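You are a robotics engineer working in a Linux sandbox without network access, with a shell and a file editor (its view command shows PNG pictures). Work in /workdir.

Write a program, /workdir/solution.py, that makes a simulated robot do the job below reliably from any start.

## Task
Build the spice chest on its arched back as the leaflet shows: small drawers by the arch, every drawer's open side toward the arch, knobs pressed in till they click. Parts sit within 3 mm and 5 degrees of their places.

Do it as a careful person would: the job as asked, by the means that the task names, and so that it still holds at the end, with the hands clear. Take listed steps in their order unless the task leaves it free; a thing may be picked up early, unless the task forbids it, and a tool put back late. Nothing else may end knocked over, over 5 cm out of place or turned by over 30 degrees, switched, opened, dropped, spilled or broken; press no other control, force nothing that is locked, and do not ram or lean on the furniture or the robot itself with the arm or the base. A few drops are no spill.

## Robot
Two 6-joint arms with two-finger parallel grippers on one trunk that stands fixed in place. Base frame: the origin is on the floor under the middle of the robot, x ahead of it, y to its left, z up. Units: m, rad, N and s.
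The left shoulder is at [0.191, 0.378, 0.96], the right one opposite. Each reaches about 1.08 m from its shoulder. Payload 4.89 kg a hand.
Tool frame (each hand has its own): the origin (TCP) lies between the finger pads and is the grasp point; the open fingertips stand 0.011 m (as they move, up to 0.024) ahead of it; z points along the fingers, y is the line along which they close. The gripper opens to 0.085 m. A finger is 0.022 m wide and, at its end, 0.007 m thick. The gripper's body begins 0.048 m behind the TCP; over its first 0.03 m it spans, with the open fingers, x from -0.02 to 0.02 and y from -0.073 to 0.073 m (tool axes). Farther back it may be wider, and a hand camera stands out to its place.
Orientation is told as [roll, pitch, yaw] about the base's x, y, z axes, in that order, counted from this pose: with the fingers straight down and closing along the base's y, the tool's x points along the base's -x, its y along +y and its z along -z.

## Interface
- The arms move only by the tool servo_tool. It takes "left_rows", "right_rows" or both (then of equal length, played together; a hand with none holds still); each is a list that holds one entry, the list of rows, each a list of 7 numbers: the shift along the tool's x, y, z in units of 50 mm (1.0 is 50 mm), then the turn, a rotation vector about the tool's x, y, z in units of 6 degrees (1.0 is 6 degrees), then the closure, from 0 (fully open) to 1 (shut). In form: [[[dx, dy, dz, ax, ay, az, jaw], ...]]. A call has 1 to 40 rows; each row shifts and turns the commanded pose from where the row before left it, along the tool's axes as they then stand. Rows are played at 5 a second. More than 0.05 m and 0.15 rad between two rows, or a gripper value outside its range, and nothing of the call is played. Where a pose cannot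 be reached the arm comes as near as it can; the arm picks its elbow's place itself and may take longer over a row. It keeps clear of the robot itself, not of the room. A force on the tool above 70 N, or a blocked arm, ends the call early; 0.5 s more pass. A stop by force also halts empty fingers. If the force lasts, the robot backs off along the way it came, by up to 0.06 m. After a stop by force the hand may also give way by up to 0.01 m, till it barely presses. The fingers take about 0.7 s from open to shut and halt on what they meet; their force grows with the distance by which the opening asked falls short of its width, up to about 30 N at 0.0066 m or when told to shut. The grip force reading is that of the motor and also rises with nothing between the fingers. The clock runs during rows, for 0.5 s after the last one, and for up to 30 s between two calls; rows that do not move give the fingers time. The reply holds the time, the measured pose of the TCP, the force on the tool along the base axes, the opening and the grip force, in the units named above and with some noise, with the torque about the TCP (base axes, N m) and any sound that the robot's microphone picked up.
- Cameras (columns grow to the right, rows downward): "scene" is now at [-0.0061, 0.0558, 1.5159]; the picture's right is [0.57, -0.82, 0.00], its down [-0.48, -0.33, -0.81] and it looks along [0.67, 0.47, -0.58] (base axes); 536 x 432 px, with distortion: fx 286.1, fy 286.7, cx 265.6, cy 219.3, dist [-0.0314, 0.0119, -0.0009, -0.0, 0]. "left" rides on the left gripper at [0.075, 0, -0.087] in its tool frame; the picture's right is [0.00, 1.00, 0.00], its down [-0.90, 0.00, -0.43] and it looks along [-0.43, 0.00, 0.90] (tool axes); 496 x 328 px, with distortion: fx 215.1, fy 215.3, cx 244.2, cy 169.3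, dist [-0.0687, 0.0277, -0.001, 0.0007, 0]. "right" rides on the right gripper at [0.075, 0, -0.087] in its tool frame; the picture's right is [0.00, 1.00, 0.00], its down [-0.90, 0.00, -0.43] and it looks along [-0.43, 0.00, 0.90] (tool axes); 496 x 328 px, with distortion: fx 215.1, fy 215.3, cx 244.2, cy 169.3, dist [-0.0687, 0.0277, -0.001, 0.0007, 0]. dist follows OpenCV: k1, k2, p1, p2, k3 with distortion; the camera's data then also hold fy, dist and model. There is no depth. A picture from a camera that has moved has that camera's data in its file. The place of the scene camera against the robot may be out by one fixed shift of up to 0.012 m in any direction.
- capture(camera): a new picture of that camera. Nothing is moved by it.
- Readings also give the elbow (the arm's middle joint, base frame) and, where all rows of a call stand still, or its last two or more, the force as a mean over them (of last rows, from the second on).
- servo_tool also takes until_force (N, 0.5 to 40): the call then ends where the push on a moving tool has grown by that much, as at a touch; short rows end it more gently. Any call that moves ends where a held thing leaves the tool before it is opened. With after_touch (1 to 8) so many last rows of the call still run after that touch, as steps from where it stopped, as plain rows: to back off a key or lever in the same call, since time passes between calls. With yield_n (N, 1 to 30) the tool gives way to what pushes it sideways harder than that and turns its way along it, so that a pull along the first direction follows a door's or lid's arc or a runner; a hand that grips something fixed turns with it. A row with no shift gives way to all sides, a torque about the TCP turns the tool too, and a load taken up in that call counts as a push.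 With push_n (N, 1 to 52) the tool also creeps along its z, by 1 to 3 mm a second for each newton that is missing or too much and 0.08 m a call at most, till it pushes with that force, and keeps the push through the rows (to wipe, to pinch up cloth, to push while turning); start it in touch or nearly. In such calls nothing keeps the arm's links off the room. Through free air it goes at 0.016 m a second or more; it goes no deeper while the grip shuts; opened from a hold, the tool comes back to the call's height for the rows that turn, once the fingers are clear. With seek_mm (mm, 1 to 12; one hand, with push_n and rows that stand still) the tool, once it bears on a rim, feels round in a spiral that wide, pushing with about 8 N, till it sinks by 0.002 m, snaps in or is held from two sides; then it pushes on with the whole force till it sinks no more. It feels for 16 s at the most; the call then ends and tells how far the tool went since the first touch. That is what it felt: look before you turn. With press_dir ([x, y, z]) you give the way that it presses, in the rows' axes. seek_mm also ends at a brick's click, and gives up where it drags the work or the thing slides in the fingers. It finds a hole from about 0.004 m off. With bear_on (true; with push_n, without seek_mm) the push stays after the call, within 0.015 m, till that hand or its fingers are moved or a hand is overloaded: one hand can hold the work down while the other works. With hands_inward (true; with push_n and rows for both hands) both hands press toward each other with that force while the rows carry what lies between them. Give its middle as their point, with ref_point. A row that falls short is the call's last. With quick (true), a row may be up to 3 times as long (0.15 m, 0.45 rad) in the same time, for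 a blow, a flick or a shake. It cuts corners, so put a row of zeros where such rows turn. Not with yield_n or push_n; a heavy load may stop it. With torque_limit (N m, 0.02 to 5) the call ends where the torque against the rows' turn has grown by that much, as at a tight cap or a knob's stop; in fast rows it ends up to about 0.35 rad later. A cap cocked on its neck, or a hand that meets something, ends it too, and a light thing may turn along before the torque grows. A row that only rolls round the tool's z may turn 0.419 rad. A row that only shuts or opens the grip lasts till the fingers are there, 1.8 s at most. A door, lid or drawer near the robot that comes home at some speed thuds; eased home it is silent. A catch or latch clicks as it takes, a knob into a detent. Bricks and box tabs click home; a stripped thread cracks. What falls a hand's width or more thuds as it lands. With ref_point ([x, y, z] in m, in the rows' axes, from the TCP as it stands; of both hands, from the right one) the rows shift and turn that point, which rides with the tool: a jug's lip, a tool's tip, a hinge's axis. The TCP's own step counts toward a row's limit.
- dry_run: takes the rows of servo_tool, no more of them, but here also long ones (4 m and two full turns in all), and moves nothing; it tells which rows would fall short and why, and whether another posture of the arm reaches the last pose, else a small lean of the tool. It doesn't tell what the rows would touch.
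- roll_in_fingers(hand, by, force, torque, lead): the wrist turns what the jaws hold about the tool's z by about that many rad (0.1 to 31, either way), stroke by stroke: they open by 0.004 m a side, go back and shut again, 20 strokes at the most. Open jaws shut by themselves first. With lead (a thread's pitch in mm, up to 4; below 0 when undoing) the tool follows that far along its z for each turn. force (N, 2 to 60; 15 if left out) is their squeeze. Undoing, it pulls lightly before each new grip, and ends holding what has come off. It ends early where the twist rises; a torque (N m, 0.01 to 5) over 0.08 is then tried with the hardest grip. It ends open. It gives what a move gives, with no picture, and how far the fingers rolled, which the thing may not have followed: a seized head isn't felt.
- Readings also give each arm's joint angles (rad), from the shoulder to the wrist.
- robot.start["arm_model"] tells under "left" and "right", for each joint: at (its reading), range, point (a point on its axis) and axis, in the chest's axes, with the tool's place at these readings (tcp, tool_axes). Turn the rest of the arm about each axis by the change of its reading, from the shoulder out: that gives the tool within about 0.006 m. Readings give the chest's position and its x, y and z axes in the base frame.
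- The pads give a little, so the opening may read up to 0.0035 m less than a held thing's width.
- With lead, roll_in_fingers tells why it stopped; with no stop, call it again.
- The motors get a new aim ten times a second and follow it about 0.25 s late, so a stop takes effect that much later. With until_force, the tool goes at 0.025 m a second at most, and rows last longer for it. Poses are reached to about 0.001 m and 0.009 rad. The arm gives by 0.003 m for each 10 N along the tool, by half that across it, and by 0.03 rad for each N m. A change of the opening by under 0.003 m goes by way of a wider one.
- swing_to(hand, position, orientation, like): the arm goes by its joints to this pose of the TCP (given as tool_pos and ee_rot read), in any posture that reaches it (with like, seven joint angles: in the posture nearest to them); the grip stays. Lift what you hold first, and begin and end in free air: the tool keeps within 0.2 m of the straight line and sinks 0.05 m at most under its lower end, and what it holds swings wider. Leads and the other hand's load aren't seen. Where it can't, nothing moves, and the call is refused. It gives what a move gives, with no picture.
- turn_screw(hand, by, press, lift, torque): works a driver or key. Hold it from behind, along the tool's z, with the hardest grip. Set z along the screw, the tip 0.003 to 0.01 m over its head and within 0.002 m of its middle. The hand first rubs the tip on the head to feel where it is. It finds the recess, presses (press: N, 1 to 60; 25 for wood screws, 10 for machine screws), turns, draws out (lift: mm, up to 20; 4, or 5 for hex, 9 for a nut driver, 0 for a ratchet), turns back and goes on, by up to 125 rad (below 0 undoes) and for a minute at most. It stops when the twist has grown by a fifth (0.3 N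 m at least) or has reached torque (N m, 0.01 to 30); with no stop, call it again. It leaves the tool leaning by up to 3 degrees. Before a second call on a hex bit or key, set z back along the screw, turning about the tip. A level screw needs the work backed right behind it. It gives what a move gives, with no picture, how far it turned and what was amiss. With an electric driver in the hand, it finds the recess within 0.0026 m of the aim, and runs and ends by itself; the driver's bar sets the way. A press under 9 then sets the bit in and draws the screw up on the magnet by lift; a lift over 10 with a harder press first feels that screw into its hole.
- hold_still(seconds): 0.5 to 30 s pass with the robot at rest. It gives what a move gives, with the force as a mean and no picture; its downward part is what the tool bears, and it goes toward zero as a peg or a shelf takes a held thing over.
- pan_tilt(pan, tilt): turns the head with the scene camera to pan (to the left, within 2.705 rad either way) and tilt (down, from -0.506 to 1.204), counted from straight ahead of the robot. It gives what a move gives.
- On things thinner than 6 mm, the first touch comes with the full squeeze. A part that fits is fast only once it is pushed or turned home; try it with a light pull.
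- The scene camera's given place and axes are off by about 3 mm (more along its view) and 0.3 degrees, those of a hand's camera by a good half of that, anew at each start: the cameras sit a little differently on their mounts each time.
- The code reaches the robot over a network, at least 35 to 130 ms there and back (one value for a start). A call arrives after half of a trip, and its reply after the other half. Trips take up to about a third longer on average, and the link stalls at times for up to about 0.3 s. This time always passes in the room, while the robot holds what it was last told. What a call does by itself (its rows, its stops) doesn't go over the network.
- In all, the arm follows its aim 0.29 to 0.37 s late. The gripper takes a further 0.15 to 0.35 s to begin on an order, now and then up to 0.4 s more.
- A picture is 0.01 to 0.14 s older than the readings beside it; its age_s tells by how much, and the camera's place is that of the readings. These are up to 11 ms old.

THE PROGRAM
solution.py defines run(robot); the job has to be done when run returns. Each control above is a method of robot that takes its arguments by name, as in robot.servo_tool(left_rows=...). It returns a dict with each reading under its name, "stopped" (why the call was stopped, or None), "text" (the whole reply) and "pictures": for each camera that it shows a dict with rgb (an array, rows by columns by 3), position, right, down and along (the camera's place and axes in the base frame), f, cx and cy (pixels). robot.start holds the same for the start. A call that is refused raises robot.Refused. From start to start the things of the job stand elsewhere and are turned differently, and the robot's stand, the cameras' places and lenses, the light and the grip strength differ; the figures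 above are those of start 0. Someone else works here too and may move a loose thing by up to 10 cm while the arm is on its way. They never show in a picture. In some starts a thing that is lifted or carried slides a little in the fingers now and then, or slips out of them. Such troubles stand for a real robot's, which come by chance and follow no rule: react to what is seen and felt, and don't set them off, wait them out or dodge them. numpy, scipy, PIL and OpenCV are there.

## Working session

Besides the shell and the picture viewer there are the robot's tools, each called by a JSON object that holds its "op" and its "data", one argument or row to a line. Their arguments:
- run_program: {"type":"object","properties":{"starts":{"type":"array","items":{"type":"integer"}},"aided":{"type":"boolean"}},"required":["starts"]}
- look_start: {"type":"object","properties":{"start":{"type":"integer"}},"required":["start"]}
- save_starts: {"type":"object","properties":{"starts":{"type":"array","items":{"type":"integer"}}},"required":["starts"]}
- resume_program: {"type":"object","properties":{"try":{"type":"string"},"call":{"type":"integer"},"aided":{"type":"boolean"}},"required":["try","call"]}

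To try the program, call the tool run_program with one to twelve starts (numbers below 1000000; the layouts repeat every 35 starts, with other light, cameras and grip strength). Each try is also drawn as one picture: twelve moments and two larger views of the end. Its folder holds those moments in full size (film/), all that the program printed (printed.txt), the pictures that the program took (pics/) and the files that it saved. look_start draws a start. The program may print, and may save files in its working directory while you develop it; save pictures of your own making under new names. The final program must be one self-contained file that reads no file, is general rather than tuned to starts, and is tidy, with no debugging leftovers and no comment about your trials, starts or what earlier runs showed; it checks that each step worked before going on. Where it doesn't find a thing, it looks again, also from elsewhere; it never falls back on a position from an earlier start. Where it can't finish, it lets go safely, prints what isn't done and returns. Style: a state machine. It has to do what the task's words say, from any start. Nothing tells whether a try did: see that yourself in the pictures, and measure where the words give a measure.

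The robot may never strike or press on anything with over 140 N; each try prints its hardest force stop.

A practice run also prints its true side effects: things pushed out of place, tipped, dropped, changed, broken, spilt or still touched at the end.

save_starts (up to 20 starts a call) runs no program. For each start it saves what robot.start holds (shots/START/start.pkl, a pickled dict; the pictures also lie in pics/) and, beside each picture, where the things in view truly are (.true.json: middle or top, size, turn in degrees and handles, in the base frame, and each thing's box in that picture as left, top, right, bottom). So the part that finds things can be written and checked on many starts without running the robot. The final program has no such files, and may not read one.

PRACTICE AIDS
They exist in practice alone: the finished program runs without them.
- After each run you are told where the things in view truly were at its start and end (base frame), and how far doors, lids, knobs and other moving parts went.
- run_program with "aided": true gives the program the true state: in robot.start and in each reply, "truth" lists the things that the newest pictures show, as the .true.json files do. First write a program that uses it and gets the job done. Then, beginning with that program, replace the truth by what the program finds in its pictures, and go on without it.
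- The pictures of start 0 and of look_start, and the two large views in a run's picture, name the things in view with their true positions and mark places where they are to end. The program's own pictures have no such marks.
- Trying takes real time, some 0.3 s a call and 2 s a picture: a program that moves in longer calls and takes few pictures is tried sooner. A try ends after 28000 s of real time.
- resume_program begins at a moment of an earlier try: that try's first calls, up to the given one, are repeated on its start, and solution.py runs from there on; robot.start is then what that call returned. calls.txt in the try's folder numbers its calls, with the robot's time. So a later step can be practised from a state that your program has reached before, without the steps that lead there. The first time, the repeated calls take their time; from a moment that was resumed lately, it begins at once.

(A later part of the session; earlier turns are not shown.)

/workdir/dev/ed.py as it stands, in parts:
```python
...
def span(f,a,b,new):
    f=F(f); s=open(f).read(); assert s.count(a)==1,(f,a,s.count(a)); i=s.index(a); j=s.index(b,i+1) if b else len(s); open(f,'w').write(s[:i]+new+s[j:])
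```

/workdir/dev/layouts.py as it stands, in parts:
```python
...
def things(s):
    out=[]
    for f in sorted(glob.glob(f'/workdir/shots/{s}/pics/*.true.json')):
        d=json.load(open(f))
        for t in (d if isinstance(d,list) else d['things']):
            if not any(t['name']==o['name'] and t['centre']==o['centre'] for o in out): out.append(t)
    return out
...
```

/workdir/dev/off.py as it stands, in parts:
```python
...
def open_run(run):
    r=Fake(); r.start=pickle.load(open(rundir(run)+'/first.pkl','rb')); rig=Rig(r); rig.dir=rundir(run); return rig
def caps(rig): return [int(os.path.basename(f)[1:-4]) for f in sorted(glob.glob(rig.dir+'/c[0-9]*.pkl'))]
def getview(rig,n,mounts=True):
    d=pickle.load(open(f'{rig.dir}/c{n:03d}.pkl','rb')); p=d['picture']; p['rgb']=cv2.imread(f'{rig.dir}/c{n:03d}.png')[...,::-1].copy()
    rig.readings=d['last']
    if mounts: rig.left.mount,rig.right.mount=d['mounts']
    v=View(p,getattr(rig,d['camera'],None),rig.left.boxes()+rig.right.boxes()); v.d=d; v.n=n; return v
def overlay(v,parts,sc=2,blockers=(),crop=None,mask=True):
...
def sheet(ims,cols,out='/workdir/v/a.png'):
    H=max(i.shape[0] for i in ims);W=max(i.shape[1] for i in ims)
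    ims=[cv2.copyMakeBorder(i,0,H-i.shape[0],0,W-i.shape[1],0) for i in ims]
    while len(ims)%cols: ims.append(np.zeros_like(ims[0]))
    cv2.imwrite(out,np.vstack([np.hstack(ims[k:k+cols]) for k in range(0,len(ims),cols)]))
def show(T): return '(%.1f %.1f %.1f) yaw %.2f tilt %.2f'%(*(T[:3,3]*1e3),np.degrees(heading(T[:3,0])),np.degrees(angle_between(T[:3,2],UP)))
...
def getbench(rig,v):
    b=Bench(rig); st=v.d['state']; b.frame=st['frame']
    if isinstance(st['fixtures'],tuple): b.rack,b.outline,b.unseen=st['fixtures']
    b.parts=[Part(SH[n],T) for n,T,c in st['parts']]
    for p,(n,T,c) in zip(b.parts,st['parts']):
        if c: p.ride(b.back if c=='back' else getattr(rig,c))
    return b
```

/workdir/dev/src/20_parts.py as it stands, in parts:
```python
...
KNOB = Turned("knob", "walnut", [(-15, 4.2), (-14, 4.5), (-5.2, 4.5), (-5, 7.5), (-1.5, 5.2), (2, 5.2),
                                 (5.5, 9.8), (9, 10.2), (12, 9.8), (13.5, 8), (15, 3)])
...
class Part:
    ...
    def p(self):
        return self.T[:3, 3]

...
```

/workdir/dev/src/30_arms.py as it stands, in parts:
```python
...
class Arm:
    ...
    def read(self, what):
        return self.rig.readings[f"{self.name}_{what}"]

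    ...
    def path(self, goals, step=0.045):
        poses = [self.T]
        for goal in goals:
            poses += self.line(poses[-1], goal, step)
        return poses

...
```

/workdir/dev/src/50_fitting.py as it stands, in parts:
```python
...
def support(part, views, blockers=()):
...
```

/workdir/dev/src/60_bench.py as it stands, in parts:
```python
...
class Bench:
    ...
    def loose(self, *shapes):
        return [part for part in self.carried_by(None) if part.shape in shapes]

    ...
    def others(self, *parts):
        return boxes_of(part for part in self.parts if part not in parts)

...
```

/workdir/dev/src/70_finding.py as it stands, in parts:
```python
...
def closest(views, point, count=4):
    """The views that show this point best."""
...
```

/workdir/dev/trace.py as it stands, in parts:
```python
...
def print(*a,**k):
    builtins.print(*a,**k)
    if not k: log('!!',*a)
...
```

```bash
cd /workdir && cat dev/src/90_job.py
```

```text
# --------------------------------------------------------------------------------------
# The job, as a state machine: each state is a method that returns the next state.
# --------------------------------------------------------------------------------------

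USUAL_TABLE_HEIGHT = 0.74
SURVEY_POINTS = [(0, 0.25), (-0.03, -0.2), (-0.03, -0.4), (0.13, -0.28), (0, 0), (0.13, -0.45), (0.13, -0.1),
                 (-0.1, 0.25), (0.12, 0.25), (0, -0.58)]
PROBES = np.array([(0, 0), (0, 0.8), (0, -0.8), (0.9, 0), (-0.9, 0), (1, 1.5), (-1, -1.5), (-1, 1.5), (1, -1.5)]) * MM
TROUBLES_PER_PART, TROUBLES_IN_ALL = 7, 25


class Assembly:
    def __init__(self, robot):
        self.rig = Rig(robot)
        self.bench = Bench(self.rig)
        self.done = {}  # the part in each place that is finished
        self.move = None  # what is being moved, by which hand and where to
        self.seat = None  # the pose that it is to have in the chest's frame
        self.lost_at = None  # where a part was last known to be
        self.within_reach = False
        self.troubles = Counter()

    @property
    def place(self):
        return next((place for place in LEAFLET if place not in self.done), None)

    def run(self):
        state = self.locate
        while state:
            try:
                state = state()
            except (Trouble, self.rig.robot.Refused) as trouble:
                state = self.after(trouble, state)
        self.report()

    def after(self, trouble, state):
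        """The state that follows a step that did not work out."""
        print(f"{state.__name__}: {trouble}")
        self.troubles[self.place] += 1
        if state == self.withdraw:
            return None
        if state == self.give_up:
            return self.withdraw
        if self.troubles[self.place] > TROUBLES_PER_PART or sum(self.troubles.values()) > TROUBLES_IN_ALL:
            return self.give_up
        return self.recover if len(self.bench.outline) else self.locate

    def report(self):
        left = Counter(place.shape.name for place in LEAFLET if place not in self.done)
        if left:
            print("Not done: " + ", ".join(f"{count} x {name}" for name, count in left.items()))
        else:
            print("The spice chest is built.")

    # ---- Looking round ---------------------------------------------------------------

    def locate(self):
        """Finds the kit with the head's camera, then the back and the table's height."""
        bench, attempt = self.bench, sum(self.troubles.values())
        if attempt:
            self.rig.readings = self.rig.robot.pan_tilt(pan=(0, 0.7, -0.7)[(attempt - 1) % 3], tilt=0.7)
        scene = self.rig.view()
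        plane = Plane((0, 0), 1.1, USUAL_TABLE_HEIGHT + 0.02, 0.005)
        uv, weight = plane.seen(scene)
        cherry = cv2.GaussianBlur(sample(scene.maps["cherry"], uv) * (weight > 0), (0, 0), 30)
        if cherry.max() < 0.04:
            raise Trouble("the kit is not in sight")
        centre = plane.points.reshape(-1, 3)[cherry.argmax()].astype(float)
        bench.frame = flat_pose(*centre[:2], USUAL_TABLE_HEIGHT, heading(centre))
        bench.unseen = [(bench.frame, np.array([0.25, 1.0, 0.1]))]
        views = [scene]
        for arm, aside in zip(self.rig.arms, (0.0, -0.16)):
            target = apply(bench.frame, (0, aside, 0))
            views += bench.look(arm, target, 0.42, [arm.bearing(target)], 0.95, arm.other.boxes())
        for height in (0, -0.02, 0.02, -0.04, 0.04, -0.06, 0.06):
            bench.frame = at_height(bench.frame, USUAL_TABLE_HEIGHT + height)
            for T in guesses(bench, BACK, views, centre, 0.33, 2):
                back = Part(BACK, T)
                fit({back: on_bench(lift=0.01)}, views[1:], reaches=(8, 5, 3, 1.5), calibrate=self.rig.arms)
                if support(back, views[1:]).share > 0.7:
                    bench.add(back)
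                    return self.calibrate
                for arm in self.rig.arms:
                    arm.mount = np.eye(4)
        raise Trouble("the back is not in sight")

    def calibrate(self):
        """Looks at the back from many sides, to learn how the cameras sit on the hands."""
        bench, back = self.bench, self.bench.back
        views = []
        for arm in self.rig.arms:
            bearing = arm.bearing(back.p)
            nearer = back.p - direction(bearing) * max(0, norm(back.p - arm.base) - 0.83)
            for target, azimuth, elevation in ((nearer, -1.5, 1.3), (back.p, -0.7, 0.7), (back.p, 0.7, 0.7),
                                               (nearer, 1.5, 1.3)):
                views += bench.look(arm, target, 0.28, [bearing + azimuth], elevation)
            bench.park(arm)
            arm.mount = np.eye(4)
        fit({back: on_bench(lift=0.01, tilt=0.001)}, views, reaches=(8, 5, 3, 1.5, 1.5), calibrate=self.rig.arms)
        if support(back, views).share < FOUND:
            self.bench = Bench(self.rig)
            raise Trouble("the back did not keep still")
        bench.frame = flat_pose(*back.p[:2], back.p[2] - BACK_THICKNESS, heading(back.p))
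        return self.survey

    def survey(self):
        """Looks over the table, one stretch after another, till the parts needed now are found."""
        bench, views = self.bench, []
        needed = [BACK, *BOARDS, *DRAWERS] if bench.unseen else [BACK, self.place.shape]
        points = SURVEY_POINTS[3:] + SURVEY_POINTS[:3] if KNOB in needed else SURVEY_POINTS
        if self.lost_at is not None:
            points = [local(bench.frame, self.lost_at)[:2]] + points
        for x, y in points:
            target = apply(bench.frame, (x, y, 0.08 if bench.unseen else 0.03))
            arm = bench.nearest_arm(target)
            arm = arm.other if bench.carried_by(arm) else arm
            fresh = []
            for azimuth, elevation in ((-0.7, 0.9), (0, 1.25), (0.7, 0.9)):
                fresh += bench.look(arm, target, 0.26, [arm.bearing(target) + azimuth], elevation)
            views += fresh
            review(bench, fresh)
            identify(bench, views, target, 0.22)
            if not bench.rack:
                self.note_rack()
            if not any(bench.missing[shape] for shape in needed):
                break
        bench.unseen, self.lost_at = [], None
        if not bench.back or not bench.loose(self.place.shape):
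            raise Trouble(f"the {(self.place.shape if bench.back else BACK).name} is not to be found")
        return self.choose

    def note_rack(self):
        """The rack lies under the boards, and square to the table."""
        bench = self.bench
        boards = bench.loose(*BOARDS)
        if len(boards) < 4:
            return
        across = np.median([part.T[:3, 1] * np.sign(part.T[:3, 1] @ bench.frame[:3, 0]) for part in boards], 0)
        middle = np.median([part.p for part in boards], 0)
        frame = flat_pose(*middle[:2], bench.z, heading(across))
        depths = local(frame, [part.p for part in boards])[:, 0]
        frame = frame @ pose(X * (depths.min() + depths.max()) / 2)
        bench.rack = [(frame, np.array([max(0.14, np.ptp(depths) / 2 + 0.025), 0.08, RACK_HEIGHT]))]
        bench.outline = np.vstack([bench.outline, corners(bench.rack)])
        bench.frame = frame @ pose(Y * local(frame, bench.frame[:3, 3])[1])

    # ---- Deciding what comes next ----------------------------------------------------

    def choose(self):
        """Takes up the leaflet's next step."""
        bench, place = self.bench, self.place
        if place is None:
            return self.inspect
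        if bench.unseen or not bench.back or not bench.loose(place.shape) or self.lost_at is not None:
            return self.survey
        if not self.within_reach:
            return self.make_room
        parts = sorted(bench.loose(place.shape), key=lambda part: local(bench.frame, part.p)[0])
        holds, goals = building_holds(place.shape), place_poses(bench.back.T, place)
        for part in parts:
            self.move = plan_move(bench, part, part.T, goals, holds, place)
            if self.move:
                self.seat = inv(bench.back.T) @ self.move.goal
                return self.pick
        for part in parts:
            if self.plan_aside(part):
                return self.pick
        self.forget(parts[0])
        raise Trouble(f"there is no way to grip the {place.shape.name}")

    def plan_aside(self, part, avoid=()):
        """Plans to put the part on a free spot of the table. Tells whether there is a way."""
        self.seat = None
        for spot in free_spots(self.bench, part, avoid):
            self.move = plan_move(self.bench, part, part.T, resting_poses(part.shape, spot), building_holds(part.shape))
            if self.move:
                return True
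        return False

    def make_room(self):
        """Clears the way along which the back is to be drawn within reach."""
        bench, back = self.bench, self.bench.back
        goal, way, in_the_way = work_place(bench)
        if in_the_way:
            if not self.plan_aside(in_the_way[0], way):
                raise Trouble(f"the {in_the_way[0].shape.name} is in the way and cannot be put aside")
            return self.pick
        if norm(goal[:3, 3] - back.p) < 0.02:
            self.within_reach = True
            return self.choose
        depth = DOWEL_HEIGHT - 3 * MM
        holds = [hold for x in (-DOWEL_X, DOWEL_X) for hold in holds_about(
            np.array([x, 0, DOWEL_HEIGHT - depth / 2]), -UP, Y, 2 * DOWEL_Y + 6 * MM, depth, (0, 0.12, 0.24))]
        self.move = plan_move(bench, back, back.T, [goal], holds)
        if not self.move:
            raise Trouble("the back is out of reach")
        return self.draw_near

    def draw_near(self):
        """Slides the back over the table by two of its dowels."""
        back, arm, _, goal = self.move
        self.grasp()
        stopped = arm.move(at_height(goal @ inv(back.offset), arm.T[2, 3]), step=0.012)
        self.let_go()
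        if stopped:
            self.forget(back)
            raise Trouble("the back did not come along")
        return self.choose

    # ---- Taking and leaving a part ---------------------------------------------------

    def forget(self, part):
        self.lost_at = part.p
        self.bench.parts.remove(part)
        if part.shape is BACK:
            self.within_reach = False

    def grasp(self):
        """Takes a last look at the part and closes the hand on it."""
        bench, (part, arm, hold, _) = self.bench, self.move
        arm.set_jaw(max(opening(hold), 0.05))
        bench.go(arm, arm.within_reach(backed_off(part.T @ hold.T, hold.depth + 0.04)), rest=1)
        views, blockers, trial = [self.rig.view(arm)], bench.others(part) + bench.rack, Part(part.shape, part.T)
        fit({trial: on_bench(4 * MM, 0.5 * MM)}, views, blockers=blockers, reaches=(8, 4, 2, 1.5))
        if support(trial, views, blockers).share < LOST + 0.1:
            self.forget(part)
            raise Trouble(f"the {part.shape.name} is no longer where it was")
        part.T = trial.T
        tool = part.T @ hold.T
        arm.set_jaw(opening(hold))
        arm.move(backed_off(tool, hold.depth + 8 * MM), step=0.015)
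        if arm.move(tool, step=0.005, until_force=8):
            self.forget(part)
            raise Trouble(f"the fingers met something on their way to the {part.shape.name}")
        arm.settle(tool, within=1.1 * MM, tries=2)
        arm.grip(0)
        if not -3.5 * MM < arm.width - hold.width < 1.5 * MM:
            self.forget(part)
            raise Trouble(f"the fingers did not close on the {part.shape.name}")
        part.ride(arm)
        closing = part.offset[:3, :3] @ hold.T[:3, 1]
        part.offset = turned_about(part.offset, np.zeros(3), swing(closing, Y))
        part.offset[1, 3] = inv(hold.T)[1, 3]

    def check_grip(self):
        part, arm, hold, _ = self.move
        if arm.width < hold.width - 4 * MM:
            raise Trouble(f"the {part.shape.name} slipped from the fingers")

    def let_go(self):
        part, arm, hold, _ = self.move
        part.ride(None)
        arm.grip(min(OPEN, hold.width + 0.7 * SLACK))
        self.back_away(arm, hold.depth + 8 * MM)

    @staticmethod
    def back_away(arm, by):
        clear = arm.within_reach(backed_off(arm.T, by), 0.003)
        arm.move(clear, arm.within_reach(shifted(clear, UP * 0.025)), step=0.012)

    def pick(self):
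        arm = self.move.arm
        self.grasp()
        arm.move(shifted(arm.T, UP * 0.025), step=0.008)
        self.check_grip()
        return self.set_down if self.seat is None else self.carry

    def set_down(self):
        """Stands the held part on its spot of the table."""
        bench, (part, arm, _, goal) = self.bench, self.move
        bench.go(arm, shifted(goal @ inv(part.offset), UP * 0.025))
        self.check_grip()
        arm.move(shifted(goal @ inv(part.offset), -UP * 3 * MM), step=0.002, until_force=3)
        self.let_go()
        part.T = goal
        return self.choose

    # ---- Building a part in ----------------------------------------------------------

    @property
    def home(self):
        """Where the held part belongs now; a knob goes where its drawer's hole was seen."""
        T = self.bench.back.T @ self.seat
        drawer = self.drawer_below()
        return shifted(T, (drawer.p - T[:3, 3]) * (1, 1, 0)) if drawer else T

    def drawer_below(self):
        if self.move.part.shape is not KNOB:
            return None
        return min((self.done[place] for place in DRAWER_PLACES),
                   key=lambda drawer: norm(drawer.offset[:2, 3] - self.seat[:2, 3]))

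    @property
    def height(self):
        return self.move.part.p[2] - self.home[2, 3]

    def tool_at(self, height, aside=(0, 0)):
        """The tool's pose that has the held part this high over its place."""
        return self.home @ pose((*aside, height)) @ inv(self.move.part.offset)

    def carry(self):
        """Brings the part over its place, and the other hand's camera to a view of both."""
        bench, (part, arm, _, _), entry = self.bench, self.move, self.place.entry
        bench.go(arm, self.tool_at(entry + 0.016))
        self.check_grip()
        facing = heading(arm.T[:3, 1] if part.shape is KNOB else self.home[:3, 1])
        if part.shape is SMALL and abs(part.offset[1, 0]) > 0.5:
            facing += 0.5
        facing += 0.4 * (0, 1, -1)[self.troubles[self.place] % 3]
        target = part.p - UP * (part.shape.half[2] - 5 * MM)
        distance = 0.17 + 0.5 * part.shape.half[0]
        avoid = bench.body(arm, arm.T) + arm.boxes(self.tool_at(0), OPEN)
        T = bench.vantage(arm.other, target, distance, [facing, facing + np.pi], 0.55, avoid)
        if T is None:
            raise Trouble("the other hand finds no view of the place")
        arm.other.set_jaw(OPEN)
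        bench.go(arm.other, T, rest=1)
        return self.align

    def measure(self):
        """Sees how the held part sits in the fingers, and where the chest lies."""
        bench, (part, arm, _, _) = self.bench, self.move
        self.check_grip()
        views, believed = [self.rig.view(hand) for hand in self.rig.arms], part.T
        blockers, rated = bench.others(part), []
        starts = [(0, 0, 0), *itertools.product((0, -0.012, 0.012), (0, 0.01), (0, -0.18, 0.18))]
        for x, z, pitch in starts:
            trial = Part(part.shape, arm.T @ pose((x, 0, z), turn(Y * pitch)) @ part.offset)
            fit({trial: in_hand(arm)}, views, blockers=blockers, reaches=(8, 4, 2))
            rated.append((support(trial, views, blockers), trial.T))
            if rated[-1][0].share > 0.72:
                break
        seen, part.T = max(rated, key=lambda pair: pair[0].score)
        if fit_chest(bench, views, {part: in_hand(arm), **self.play_of_drawer()}).share < LOST:
            raise Trouble("the chest is not where it was")
        if seen.share < LOST:
            part.T = believed
            raise Trouble(f"the {part.shape.name} is not to be seen in the fingers")
        return views

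    def play_of_drawer(self):
        drawer = self.drawer_below()
        return {drawer: on_bench(0.4 * MM, 0.1 * MM, 0.001)} if drawer else {}

    def align(self):
        """Makes sure that the part is the right way round before it goes in."""
        bench, (part, arm, hold, goal) = self.bench, self.move
        if orient(part, self.measure(), bench.others(part)):
            self.move = Move(part, arm, hold._replace(T=inv(part.offset)), goal)
            return self.replan
        if part.shape in DRAWERS and part.certainty < 0.5:
            raise Trouble("it is not clear which side of the drawer is open")
        self.rig.heard = ""
        return self.enter

    def replan(self):
        """Goes on with the part as it is held now, or else puts it down to take it anew."""
        bench, (part, arm, hold, _), place = self.bench, self.move, self.place
        if self.seat is not None and self.troubles[place] % 3 < 2:
            goal = best_goal(bench, arm, part, hold, place_poses(bench.back.T, place), place)
            if goal is not None:
                self.seat = inv(bench.back.T) @ goal
                return self.carry
        for spot in free_spots(bench, part):
            goal = best_goal(bench, arm, part, hold, resting_poses(part.shape, spot))
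            if goal is not None:
                self.move = self.move._replace(goal=goal)
                return self.set_down
        raise Trouble(f"there is no room to put the {part.shape.name} down")

    def enter(self):
        """Feels for the opening with a light touch, a little aside each time that it meets a rim."""
        (part, arm, _, _), entry = self.move, self.place.entry
        for attempt, aside in enumerate(PROBES):
            if attempt:
                arm.move(shifted(arm.T, UP * (entry + 4 * MM - self.height)), step=0.002, rest=1)
                self.measure()
            feet = apply(part.offset, [part.shape.half * (side, 0, -1) for side in (-1, 1)])
            arm.move(self.tool_at(entry + 3 * MM, aside), step=0.006)
            arm.settle(self.tool_at(entry + 3 * MM, aside), feet)
            arm.move(shifted(arm.T, UP * (entry - 8 * MM - self.height)), step=MM, until_force=2.5)
            self.check_grip()
            if self.height < entry - 5.5 * MM:
                return self.slide_home
        raise Trouble(f"the {part.shape.name} does not find its way in")

    def slide_home(self):
        """Slides the part down; where it binds, it is set straight again."""
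        part, arm, hold, _ = self.move
        last = release_height(part.shape, part.offset, hold.width)
        for attempt in range(4):
            if attempt:
                self.measure()
                arm.move(self.tool_at(self.height + abs(part.T[2, 0]) * part.shape.half[0]), step=0.002)
            end = last if last else -2 * MM
            arm.move(shifted(arm.T, UP * (end - self.height)), step=0.002, until_force=3.5 + attempt)
            self.check_grip()
            if self.height < last + 3 * MM or part.shape is KNOB:
                break
        if not last and self.height < 6 * MM:
            arm.move(shifted(arm.T, -UP * (self.height + 5 * MM)), step=MM, until_force=15 if part.shape is KNOB else 7)
        self.let_go()
        part.ride(self.bench.back)
        return self.check

    def check(self):
        """Sees whether the part sits in its place."""
        bench, part = self.bench, self.move.part
        views = [self.rig.view(hand) for hand in self.rig.arms]
        fit_chest(bench, views, {part: on_bench(MM)})
        seen = self.sight(part, [self.home, part.T], views)
        off = local(self.home, apply(part.T, part.shape.half * [(-1, 0, 1), (1, 0, 1)]))
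        high, aside = off[:, 2].max() - part.shape.half[2], norm(off.mean(0)[:2])
        if seen.share < LOST or aside > 4 * MM:
            self.forget(part)
            raise Trouble(f"the {part.shape.name} is not in its place")
        clicked = "snap" in self.rig.heard or "click" in self.rig.heard
        if not clicked if part.shape is KNOB else high > 2 * MM:
            return self.press
        part.offset = self.seat
        self.done[self.place] = part
        return self.choose

    def sight(self, part, poses, views):
        """Moves the part to what the views bear out best, near one of these poses."""
        blockers, rated = self.bench.others(part), []
        for T in poses:
            trial = Part(part.shape, T)
            fit({trial: on_bench(MM, 2 * MM, 0.015)}, views, blockers=blockers, reaches=(4, 2, 1.5))
            rated.append((support(trial, views, blockers), trial.T))
        seen, part.T = max(rated, key=lambda pair: pair[0].score)
        return seen

    def press(self):
        """Pushes the part down with the closed fingertips, at its higher end."""
        bench, (part, arm, _, _) = self.bench, self.move
        self.troubles[self.place] += 1
        if self.troubles[self.place] > TROUBLES_PER_PART:
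            raise Trouble(f"the {part.shape.name} does not go home")
        along = np.sign(part.T[2, 0]) * max(0, part.shape.half[0] - 0.028)
        point = apply(part.T, (along, 0, part.shape.half[2]))
        bearing, obstacles = arm.bearing(point), bench.obstacles(arm)
        for lean, spin in itertools.product((0, 0.2, 0.4), (0, 0.8, -0.8, 1.6)):
            R = turn(UP * bearing) @ turn(-Y * lean) @ turn(UP * spin) @ FINGERS_DOWN
            over = shifted(backed_off(pose(point, R), fingertip(0)), UP * 0.015)
            if arm.reaches(over) and clearance(arm.boxes(shifted(over, -UP * 0.008), 0), obstacles) > 0:
                break
        else:
            raise Trouble(f"the {part.shape.name} cannot be reached to press it")
        arm.grip(0)
        bench.go(arm, over)
        arm.move(shifted(over, -UP * (self.height + 0.025)), step=0.002, until_force=25 if part.shape is KNOB else 12)
        arm.move(over, step=0.01)
        arm.set_jaw(0.05)
        self.back_away(arm, 0.01)
        return self.check

    # ---- Ending ----------------------------------------------------------------------

    def inspect(self):
        return self.withdraw

    def recover(self):
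        """Gets the hands free after a trouble, and goes on from what they still hold."""
        bench = self.bench
        for arm in self.rig.arms:
            for part in bench.carried_by(arm):
                if arm.width > self.move.hold.width - 4 * MM:
                    arm.move(arm.within_reach(shifted(arm.T, UP * 0.015)), step=0.003)
                    return self.replan
                self.forget(part)
            if clearance(arm.boxes(), bench.obstacles(arm)) < ROOM or (self.move and arm is self.move.arm):
                arm.grip(min(OPEN, arm.width + 0.01))
                self.back_away(arm, 0.03)
        return self.choose

    def give_up(self):
        return self.withdraw

    def withdraw(self):
        for arm in self.rig.arms + self.rig.arms:
            self.bench.park(arm)
        return None


def run(robot):
    cv2.setNumThreads(1)
    Assembly(robot).run()
```

```bash
cd /workdir && cat dev/hooks.py dev/trace.py dev/off.py dev/mk.sh dev/ed.py dev/layouts.py dev/mont.py dev/opt.py
```

```text
# ---- dev hooks
import pickle, time, os
_T0=time.time()
def log(*a):
    with np.printoptions(precision=2,suppress=True,linewidth=200):
        with open('log.txt','a') as f: print(*a,file=f)
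class Spy:
    def __init__(s,robot):
        s._r=robot; s.start=robot.start; s.Refused=robot.Refused; s.n=0; s.last={k:v for k,v in robot.start.items() if k!='pictures'}; s.rig=None
        pickle.dump(s.last,open('first.pkl','wb'))
    def __getattr__(s,name):
        f=getattr(s._r,name)
        def call(**k):
            try: l=f(**k)
            except s.Refused as e: log('  REFUSED',name,e); raise
            s.n+=1
            if name=='capture':
                p=dict(l['pictures'][k['camera']]); rgb=p.pop('rgb'); cv2.imwrite(f'c{s.n:03d}.png',np.asarray(rgb)[...,::-1])
                pickle.dump({'camera':k['camera'],'picture':p,'last':s.last,'truth':l.get('truth'),'mounts':[a.mount for a in s.rig.arms],'state':dev_state()},open(f'c{s.n:03d}.pkl','wb'))
                log(f'  #{s.n} capture',k['camera'])
            elif 't' in l:
                s.last={a:b for a,b in l.items() if a not in('pictures','truth')}
                opt={a:b for a,b in k.items() if not a.endswith('_rows')}
                extra={a:b for a,b in l.items() if not a.startswith(('left_','right_','chest','head','left j','right j','stopped')) and a not in('t','text','pictures','truth')}
                o=''
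                for h in('left','right'):
                    if h+'_rows' in k: o+=f" {h[0].upper()}x{len(k[h+'_rows'][0])} {l[h+'_tool_pos']} {l[h+'_ee_rot']} F{l.get(h+'_mean force',l[h+'_force'])} w{l[h+'_gripper_width']}"
                log(f"  #{s.n} t{l['t']} r{time.time()-_T0:.0f}"+('' if name=='servo_tool' else name)+o.replace(', ',','),opt or '',(l['stopped'] or '')[:110],extra or '')
            return l
        return call
_JOB=[]
def dev_state():
    return _JOB[0].dev_state() if _JOB else None
_init=Rig.__init__
def _rig_init(self,robot):
    _init(self,robot)
    if isinstance(robot,Spy): robot.rig=self
Rig.__init__=_rig_init
def show(T): return '(%.1f %.1f %.1f) yaw %.2f tilt %.2f'%(*(T[:3,3]*1e3),np.degrees(heading(T[:3,0])),np.degrees(angle_between(T[:3,2],UP)))
def dev6(A,B):
    D=inv(A)@B; return '[%.1f %.1f %.1f]mm [%.0f %.0f %.0f]mrad'%(*(D[:3,3]*1e3),*(rotvec(D)*1e3))
_binit=Bench.__init__
def _bench_init(self,rig):
    _binit(self,rig); _JOB[:]=[self]
Bench.__init__=_bench_init
Bench.dev_state=lambda s:{'frame':s.frame,'fixtures':(s.rack,s.outline,s.unseen),'parts':[(p.shape.name,p.T,'back' if isinstance(p.carrier,Part) else p.carrier and p.carrier.name) for p in s.parts]}
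def resume_bench(robot,run,n):
    d=pickle.load(open(f'/workdir/runs/{run}/c{n:03d}.pkl','rb')); first=pickle.load(open(f'/workdir/runs/{run}/first.pkl','rb'))
    robot.start={**first,**d['last'],**robot.start}
    robot=Spy(robot); rig=Rig(robot); rig.left.mount,rig.right.mount=d['mounts']
    SH={s.name:s for s in BOARDS+DRAWERS+(BACK,BLOCK,KNOB)}
    now=rig.readings; rig.readings=d['last']
    b=Bench(rig); st=d['state']; b.frame=st['frame']
    if isinstance(st['fixtures'],tuple): b.rack,b.outline,b.unseen=st['fixtures']
    b.parts=[Part(SH[n],T) for n,T,c in st['parts']]
    for p,(n,T,c) in zip(b.parts,st['parts']):
        if c: p.ride(b.back if c=='back' else getattr(rig,c))
    rig.readings=now
    for a in rig.arms: a.set_jaw(0 if b.carried_by(a) else a.width)
    return b
# ---- dev tracing of the state machine
import builtins,traceback
def print(*a,**k):
    builtins.print(*a,**k)
    if not k: log('!!',*a)
def _wrap(cls,name,after=None):
    f=getattr(cls,name)
    @functools.wraps(f)
    def g(self,*a,**k):
        if after is None:
            log('>>',name,self.place and self.place.shape.name,'cpu%.0f'%time.process_time())
            if name in('choose','recover','survey','carry','check','make_room'): _snap(self,name)
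            if name==STOP_AT: return None
        r=f(self,*a,**k)
        if after: after(self,r,*a)
        return r
    setattr(cls,name,g)
class _P(pickle.Pickler):
    def persistent_id(s,o):
        if isinstance(o,Shape): return ('shape',o.name)
        if isinstance(o,Spy): return ('robot',)
        if isinstance(o,type) and globals().get(o.__name__) is o and o.__module__==__name__: return ('cls',o.__name__)
class _U(pickle.Unpickler):
    def persistent_load(s,i): return s.robot if i[0]=='robot' else globals()[i[1]] if i[0]=='cls' else {h.name:h for h in KIT}[i[1]]
def _snap(job,name):
    r=job.rig.readings; job.rig.readings={k:v for k,v in r.items() if k!='pictures'}
    with open(f's{job.rig.robot.n:03d}_{name}.job','wb') as f: _P(f).dump(job)
STOP_AT=None; RESUME=None
for _n,_f in list(vars(Assembly).items()):
    if callable(_f) and not isinstance(_f,staticmethod) and _f.__code__.co_argcount==1 and _n not in('run','report','note_rack','grasp','check_grip','let_go','drawer_below','measure','play_of_drawer'): _wrap(Assembly,_n)
_wrap(Bench,'add',lambda s,r,p:log('   found',p.shape.name,show(p.T)))
_wrap(Assembly,'measure',lambda s,r:log('   at',dev6(s.home,s.move.part.T),'slid',dev6(inv(s.move.hold.T),s.move.part.offset),'chest',show(s.bench.back.T)[:34],'sup %.2f %d'%support(s.move.part,r,s.bench.others(s.move.part))))
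_wrap(Assembly,'sight',lambda s,r,p,poses,v:log('   sits',dev6(poses[0],p.T),'sup %.2f %d'%r))
_wrap(Assembly,'check_grip',lambda s,r:s.seat is not None and s.height<.08 and norm(s.move.part.p[:2]-s.home[:2,3])<.01 and log('   h',dev6(s.home,s.move.part.T)))
_wrap(Assembly,'grasp',lambda s,r:log('   grasped',s.move.part.shape.name,s.move.arm.name,'tilt %.2f'%s.move.hold.cost,show(s.move.part.T),'w',s.move.arm.width))
_fc=fit_chest
def fit_chest(*a,**k):
    r=_fc(*a,**k); log('   chest sup %.2f %d'%r); return r
_or=orient
def orient(p,*a):
    r=_or(p,*a)
    if p.shape in DRAWERS: log('   orient flip',r,'%.2f'%p.certainty)
    return r
def run(robot):
    cv2.setNumThreads(1)
    try:
        if RESUME:
            first=pickle.load(open(os.path.dirname(RESUME)+'/first.pkl','rb')); robot.start={**first,**robot.start}
            u=_U(open(RESUME,'rb')); u.robot=Spy(robot); job=u.load(); u.robot.rig=job.rig; u.robot.last=job.rig.readings; _JOB[:]=[job.bench]
            u.robot.n=int(os.path.basename(RESUME)[1:].split('_')[0])
            fresh=Assembly(u.robot); u.robot.rig=job.rig; _JOB[:]=[job.bench]
            for a,b in((job,fresh),(job.bench,fresh.bench),(job.rig,fresh.rig)):
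                for k,v in vars(b).items(): vars(a).setdefault(k,v)
            job.locate=getattr(job,os.path.basename(RESUME)[:-4].split('_',1)[1])
        else: job=Assembly(Spy(robot))
        job.run()
        if STOP_AT is None and job.bench.back:
            b=job.bench; a=b.nearest_arm(b.back.p); log('END'); b.look(a,b.back.p+UP*.1,.27,[a.bearing(b.back.p)],1.15)
    except Exception: log(traceback.format_exc()); raise
"""offline helpers: load program modules and saved views"""
import glob,pickle,time,sys,os
os.environ['OPENBLAS_NUM_THREADS']='1'
for f in sorted(glob.glob('/workdir/dev/src/*.py')): exec(compile(open(f).read(),f,'exec'))
np.set_printoptions(precision=2,suppress=True,linewidth=170)
def log(*a): print(*a)
class Fake:
    Refused=Exception
def rundir(run): return glob.glob(f'/workdir/runs/*{run}')[-1]
def open_run(run):
    r=Fake(); r.start=pickle.load(open(rundir(run)+'/first.pkl','rb')); rig=Rig(r); rig.dir=rundir(run); return rig
def caps(rig): return [int(os.path.basename(f)[1:-4]) for f in sorted(glob.glob(rig.dir+'/c[0-9]*.pkl'))]
def getview(rig,n,mounts=True):
    d=pickle.load(open(f'{rig.dir}/c{n:03d}.pkl','rb')); p=d['picture']; p['rgb']=cv2.imread(f'{rig.dir}/c{n:03d}.png')[...,::-1].copy()
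    rig.readings=d['last']
    if mounts: rig.left.mount,rig.right.mount=d['mounts']
    v=View(p,getattr(rig,d['camera'],None),rig.left.boxes()+rig.right.boxes()); v.d=d; v.n=n; return v
def overlay(v,parts,sc=2,blockers=(),crop=None,mask=True):
    im=cv2.resize(np.asarray(v.rgb).astype(np.uint8)[...,::-1],None,fx=sc,fy=sc,interpolation=cv2.INTER_CUBIC)
    if mask:
        cs,_=cv2.findContours(cv2.resize(v.free.astype(np.uint8),None,fx=sc,fy=sc,interpolation=0),cv2.RETR_LIST,1); cv2.drawContours(im,cs,-1,(255,0,255),1)
    for p in parts:
        if not len(p.shape.edges):
            uv=(v.project(apply(p.T,[[0,0,-.015],[0,0,.015]]))+.5)*sc-.5
            cv2.line(im,tuple(uv[0].astype(int)),tuple(uv[1].astype(int)),(0,255,255)); cv2.circle(im,tuple(uv[1].astype(int)),2,(0,255,0)); continue
        P,uv,n,inw=visible_edges(p,v,boxes_of(parts)+list(blockers))
        if not len(P): continue
        o,c=find_edges(v,p.shape.material,uv,n,inw,1.5)
        for u,a,b in zip((uv+.5)*sc-.5,o,c): cv2.circle(im,tuple((u*16).round().astype(int)),12,(0,255,0) if abs(a)<.9 and b>.25 else (255,0,0),-1,cv2.LINE_AA,4)
    if crop is not None:
        c,r=crop; u=((v.project(np.asarray(c))+.5)*sc); im=cv2.getRectSubPix(im,(r,r),tuple(map(float,u)))
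    if v.arm: im=im[::-1,::-1].copy()
    cv2.putText(im,str(v.n),(3,14),0,.5,(0,255,255)); return im
def sheet(ims,cols,out='/workdir/v/a.png'):
    H=max(i.shape[0] for i in ims);W=max(i.shape[1] for i in ims)
    ims=[cv2.copyMakeBorder(i,0,H-i.shape[0],0,W-i.shape[1],0) for i in ims]
    while len(ims)%cols: ims.append(np.zeros_like(ims[0]))
    cv2.imwrite(out,np.vstack([np.hstack(ims[k:k+cols]) for k in range(0,len(ims),cols)]))
def show(T): return '(%.1f %.1f %.1f) yaw %.2f tilt %.2f'%(*(T[:3,3]*1e3),np.degrees(heading(T[:3,0])),np.degrees(angle_between(T[:3,2],UP)))
def dev6(A,B):
    D=inv(A)@B; return '[%.1f %.1f %.1f]mm [%.0f %.0f %.0f]mrad'%(*(D[:3,3]*1e3),*(rotvec(D)*1e3))
SH={s.name:s for s in BOARDS+DRAWERS+(BACK,BLOCK,KNOB)}
def getbench(rig,v):
    b=Bench(rig); st=v.d['state']; b.frame=st['frame']
    if isinstance(st['fixtures'],tuple): b.rack,b.outline,b.unseen=st['fixtures']
    b.parts=[Part(SH[n],T) for n,T,c in st['parts']]
    for p,(n,T,c) in zip(b.parts,st['parts']):
        if c: p.ride(b.back if c=='back' else getattr(rig,c))
    return b
#!/bin/sh
cd /workdir && cat dev/head.py dev/src/*.py dev/hooks.py "$@" > solution.py && python3 -c "import solution"
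import glob
def F(f): return glob.glob(f'/workdir/dev/src/{f}*.py')[0] if len(f)<4 else f
def sub(f,a,b):
    f=F(f); s=open(f).read(); assert s.count(a)==1,(f,a,s.count(a)); open(f,'w').write(s.replace(a,b))
def span(f,a,b,new):
    f=F(f); s=open(f).read(); assert s.count(a)==1,(f,a,s.count(a)); i=s.index(a); j=s.index(b,i+1) if b else len(s); open(f,'w').write(s[:i]+new+s[j:])
import json,glob,numpy as np,cv2,sys
def things(s):
    out=[]
    for f in sorted(glob.glob(f'/workdir/shots/{s}/pics/*.true.json')):
        d=json.load(open(f))
        for t in (d if isinstance(d,list) else d['things']):
            if not any(t['name']==o['name'] and t['centre']==o['centre'] for o in out): out.append(t)
    return out
if __name__=='__main__':
  ims=[]
  for s in range(1,35):
    W,H,k=330,200,280
    im=np.full((H,W,3),255,np.uint8)
    px=lambda p:(int((0.55-p[1])*k),int((1.22-p[0])*k))
    for y in(.42,-.42): cv2.circle(im,px((0.06,y)),int(.895*k),(200,200,255) if y>0 else (255,200,200))
    for t in things(s):
        c=np.array(t['centre'][:2]);a=np.radians(t['yaw']);R=np.array([[np.cos(a),-np.sin(a)],[np.sin(a),np.cos(a)]]);h=np.array(t['size'][:2])/2
        P=[px(c+R@(h*q)) for q in((1,1),(1,-1),(-1,-1),(-1,1))]
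        n=t['name'];col=(0,0,200) if 'chest' in n or 'board' in n else (0,150,200) if 'spice drawer' in n else ((0,0,0) if t['tilt']<5 else (255,0,255)) if 'knob' in n else (0,160,0)
        cv2.polylines(im,[np.array(P)],True,col)
        if 'back' in n: cv2.line(im,px(c),px(c+R@[0,.09]),col)
    cv2.putText(im,str(s),(3,14),0,.5,(0,0,0));cv2.rectangle(im,(0,0),(W-1,H-1),(0,0,0));ims.append(im)
  while len(ims)%5: ims.append(np.zeros_like(ims[0]))
  cv2.imwrite('/workdir/v/a.png',np.vstack([np.hstack(ims[k:k+5]) for k in range(0,len(ims),5)]))
import sys,cv2,numpy as np
# mont.py out scale cols rot files...
out,sc,cols,rot=sys.argv[1],float(sys.argv[2]),int(sys.argv[3]),int(sys.argv[4])
ims=[]
for f in sys.argv[5:]:
    crop=None
    if ':' in f: f,c=f.split(':'); crop=list(map(int,c.split(',')))
    i=cv2.imread(f)
    if crop: i=i[crop[1]:crop[3],crop[0]:crop[2]]
    if rot: i=i[::-1,::-1]
    i=cv2.resize(i,None,fx=sc,fy=sc,interpolation=cv2.INTER_CUBIC if sc>=1 else cv2.INTER_AREA)
    cv2.putText(i,f.split('/')[-1][:-4],(3,14),0,0.45,(0,255,255),1)
    ims.append(i)
H=max(i.shape[0] for i in ims);W=max(i.shape[1] for i in ims)
ims=[cv2.copyMakeBorder(i,0,H-i.shape[0],0,W-i.shape[1],0) for i in ims]
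while len(ims)%cols: ims.append(np.zeros_like(ims[0]))
cv2.imwrite(out,np.vstack([np.hstack(ims[k:k+cols]) for k in range(0,len(ims),cols)]))
STOP_AT='make_room'
```

```bash
cd /workdir && cat > dev/cmp.py <<'E'
import sys; sys.path.insert(0,'/workdir/dev')
exec(open('/workdir/dev/off.py').read())
from layouts import things
for s in sys.argv[1:]:
    print('==',s)
    for t in things(int(s)%35):
        if 'drawer' in t['name'] or 'knob' in t['name']: print('  ',t['name'],np.array(t['centre'])*1e3,t['yaw'],t['tilt'])
E
python3 dev/cmp.py 0 3 14; ls runs/014_start3 | head -80 | tr '\n' ' '
```

```text
== 0
   wide spice drawer [771. 153. 775.] 116.0 0
   small spice drawer [682. 311. 775.] 74.0 0
   small spice drawer [786. 293. 775.] 126.0 0
   small spice drawer [938. 171. 775.] -26.0 0
   walnut drawer knob [863. 466. 755.] -72.0 180
   walnut drawer knob [933. 359. 755.] 51.0 0
   walnut drawer knob [979. 262. 755.] -82.0 0
== 3
   wide spice drawer [ 702. -193.  775.] -96.0 0
   small spice drawer [703.   6. 775.] -81.0 0
   small spice drawer [ 821. -192.  775.] 177.0 0
   small spice drawer [ 802. -338.  775.] 152.0 0
   walnut drawer knob [ 965. -111.  755.] 159.0 0
   walnut drawer knob [ 977. -160.  755.] -118.0 0
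   walnut drawer knob [ 865. -270.  755.] 96.0 0
   walnut drawer knob [ 938. -348.  755.] -9.0 0
== 14
   wide spice drawer [ 652. -319.  775.] -104.0 0
   small spice drawer [ 650. -117.  775.] -67.0 0
   small spice drawer [ 778. -191.  775.] 90.0 0
   small spice drawer [ 753. -377.  775.] -161.0 0
   walnut drawer knob [ 887. -134.  755.] 149.0 0
   walnut drawer knob [ 884. -240.  748.] 112.0 76
   walnut drawer knob [ 891. -321.  748.] 20.0 76
   walnut drawer knob [ 928. -330.  755.] -17.0 0
c001.pkl c001.png c003.pkl c003.png c005.pkl c005.png c007.pkl c007.png c009.pkl c009.png c012.pkl c012.png c014.pkl c014.png c017.pkl c017.png c019.pkl c019.png c021.pkl c021.png c023.pkl c023.png c028.pkl c028.png c030.pkl c030.png c032.pkl c032.png c034.pkl c034.png c036.pkl c036.png c038.pkl c038.png calls.txt film film.png first.pkl log.txt pics printed.txt s024_survey.job s038_choose.job s038_make_room.job solution.py 
```

```bash
cd /workdir && cat > dev/t.py <<'E'
exec(open('/workdir/dev/off.py').read())
ims=[]
for run in ('014_start14','014_start0'):
    rig=open_run(run); ns=caps(rig)
    for n in ns[-3:]:
        v=getview(rig,n); ims.append(overlay(v,[],sc=1.3,mask=False))
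sheet(ims,3)
E
python3 dev/t.py
```

```text
(no output)
```

View /workdir/v/a.png

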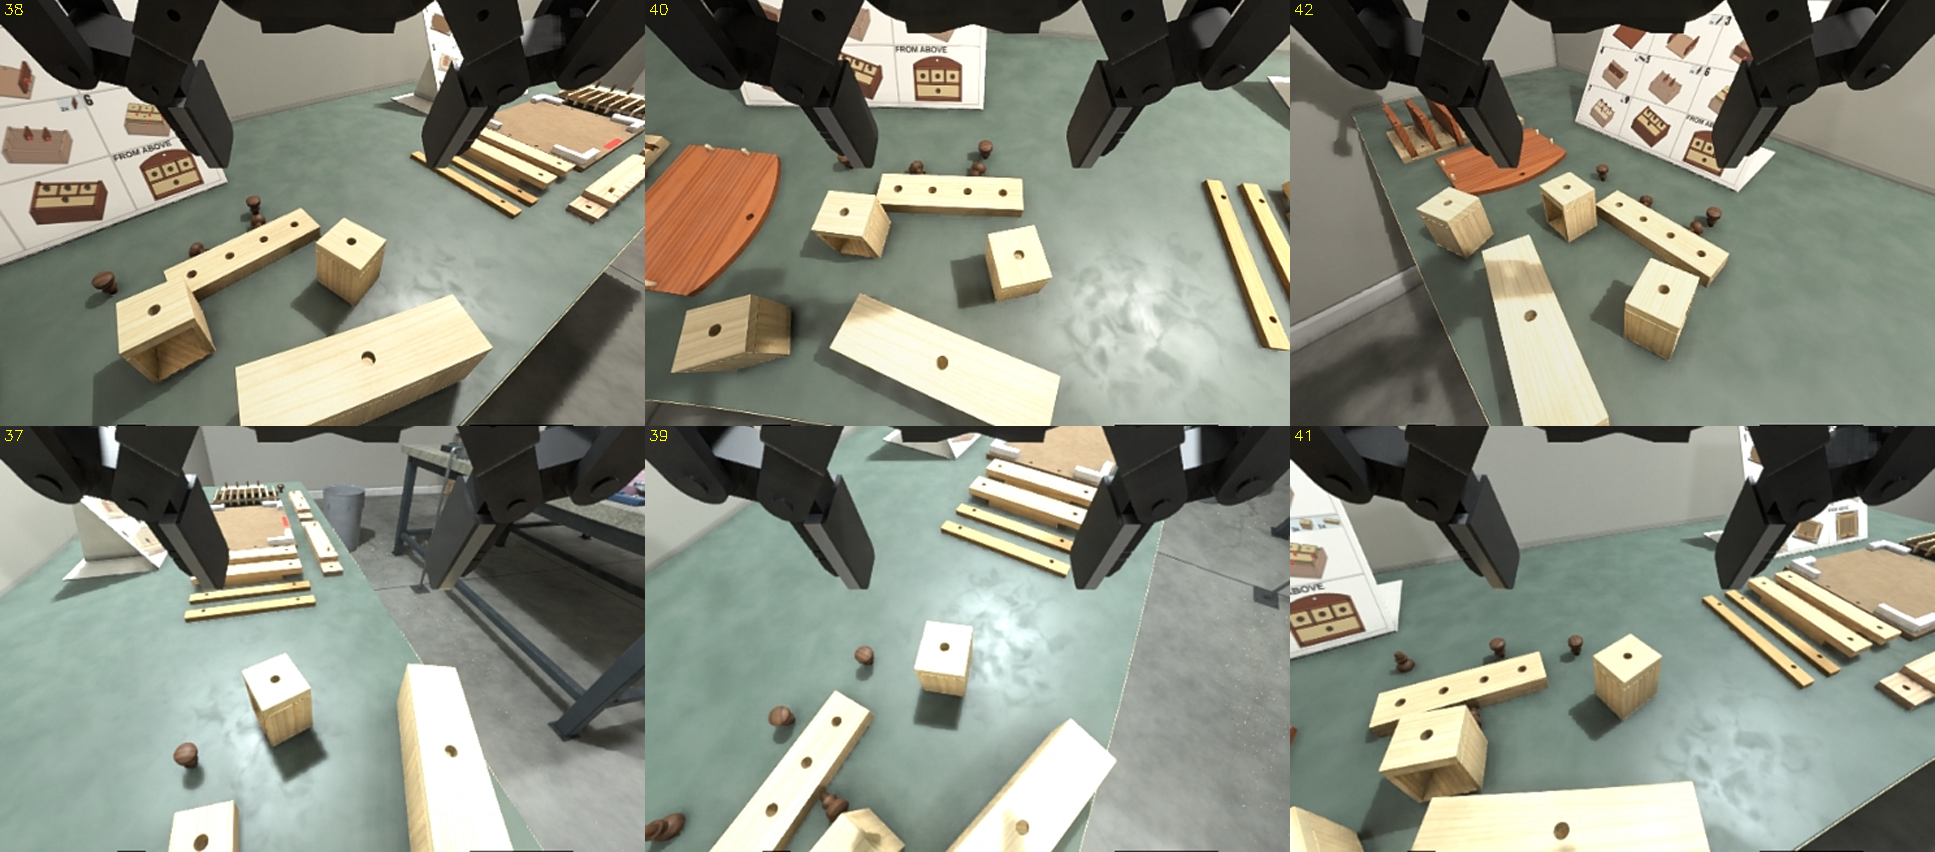

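```bash
cd /workdir && python3 - <<'E'
exec(open('dev/ed.py').read())
span('/workdir/dev/off.py',"        if not len(p.shape.edges):","        P,uv,n,inw=","")
E
cat > dev/t.py <<'E'
exec(open('/workdir/dev/off.py').read())
ims=[]
for run in ('014_start14','014_start0','014_start3'):
    rig=open_run(run); ns=caps(rig)
    vs=[getview(rig,n) for n in ns[11:]]
    b=getbench(rig,vs[-1])
    for k in b.loose(KNOB):
        near=closest(vs[:3],k.p)
        print(run,show(k.T),support(k,near,b.others(k)+b.rack),[support(k,[v],b.others(k)) for v in near])
        for v in near: ims.append(overlay(v,[k],sc=4,blockers=b.others(k),crop=(k.p,200)))
sheet(ims,9)
E
python3 dev/t.py
```

```text
014_start14 (911.4 293.9 754.6) yaw 50.00 tilt 0.00 Support(share=0.6517550061241939, count=10) [Support(share=0.6165616195648909, count=5), Support(share=0.0, count=0), Support(share=0.44254026538692415, count=5)]
014_start14 (850.2 168.1 754.6) yaw 19.76 tilt 0.00 Support(share=0.625, count=5) [Support(share=0.625, count=5), Support(share=0.0, count=0), Support(share=0.0, count=0)]
014_start14 (898.8 316.9 754.6) yaw -179.96 tilt 0.00 Support(share=0.625, count=5) [Support(share=0.625, count=5), Support(share=0.0, count=0), Support(share=0.0, count=0)]
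014_start14 (886.6 -134.3 756.0) yaw 88.23 tilt 0.01 Support(share=0.7771663885408392, count=45) [Support(share=0.7758093517369185, count=36), Support(share=0.5872851610183716, count=9), Support(share=0.0, count=0)]
014_start0 (402.6 516.7 755.1) yaw 39.86 tilt 180.00 Support(share=0.5, count=3) [Support(share=0.6904123529791832, count=7), Support(share=0.0, count=0), Support(share=0.0, count=0)]
014_start0 (862.9 466.4 755.2) yaw -59.65 tilt 179.97 Support(share=0.7364312328718051, count=71) [Support(share=0.6480866100191519, count=44), Support(share=0.8011946853871147, count=27), Support(share=0.0, count=0)]
014_start0 (934.4 359.0 755.8) yaw -80.59 tilt 0.00 Support(share=0.5828129106484907, count=38) [Support(share=0.4561214082973987, count=17), Support(share=0.6155375487766729, count=21), Support(share=0.0, count=0)]
014_start3 (700.6 392.8 754.5) yaw -179.99 tilt 180.00 Support(share=0.3743695288896561, count=2) [Support(share=0.645884575529231, count=6), Support(share=0.0, count=0), Support(share=0.0, count=0)]
```

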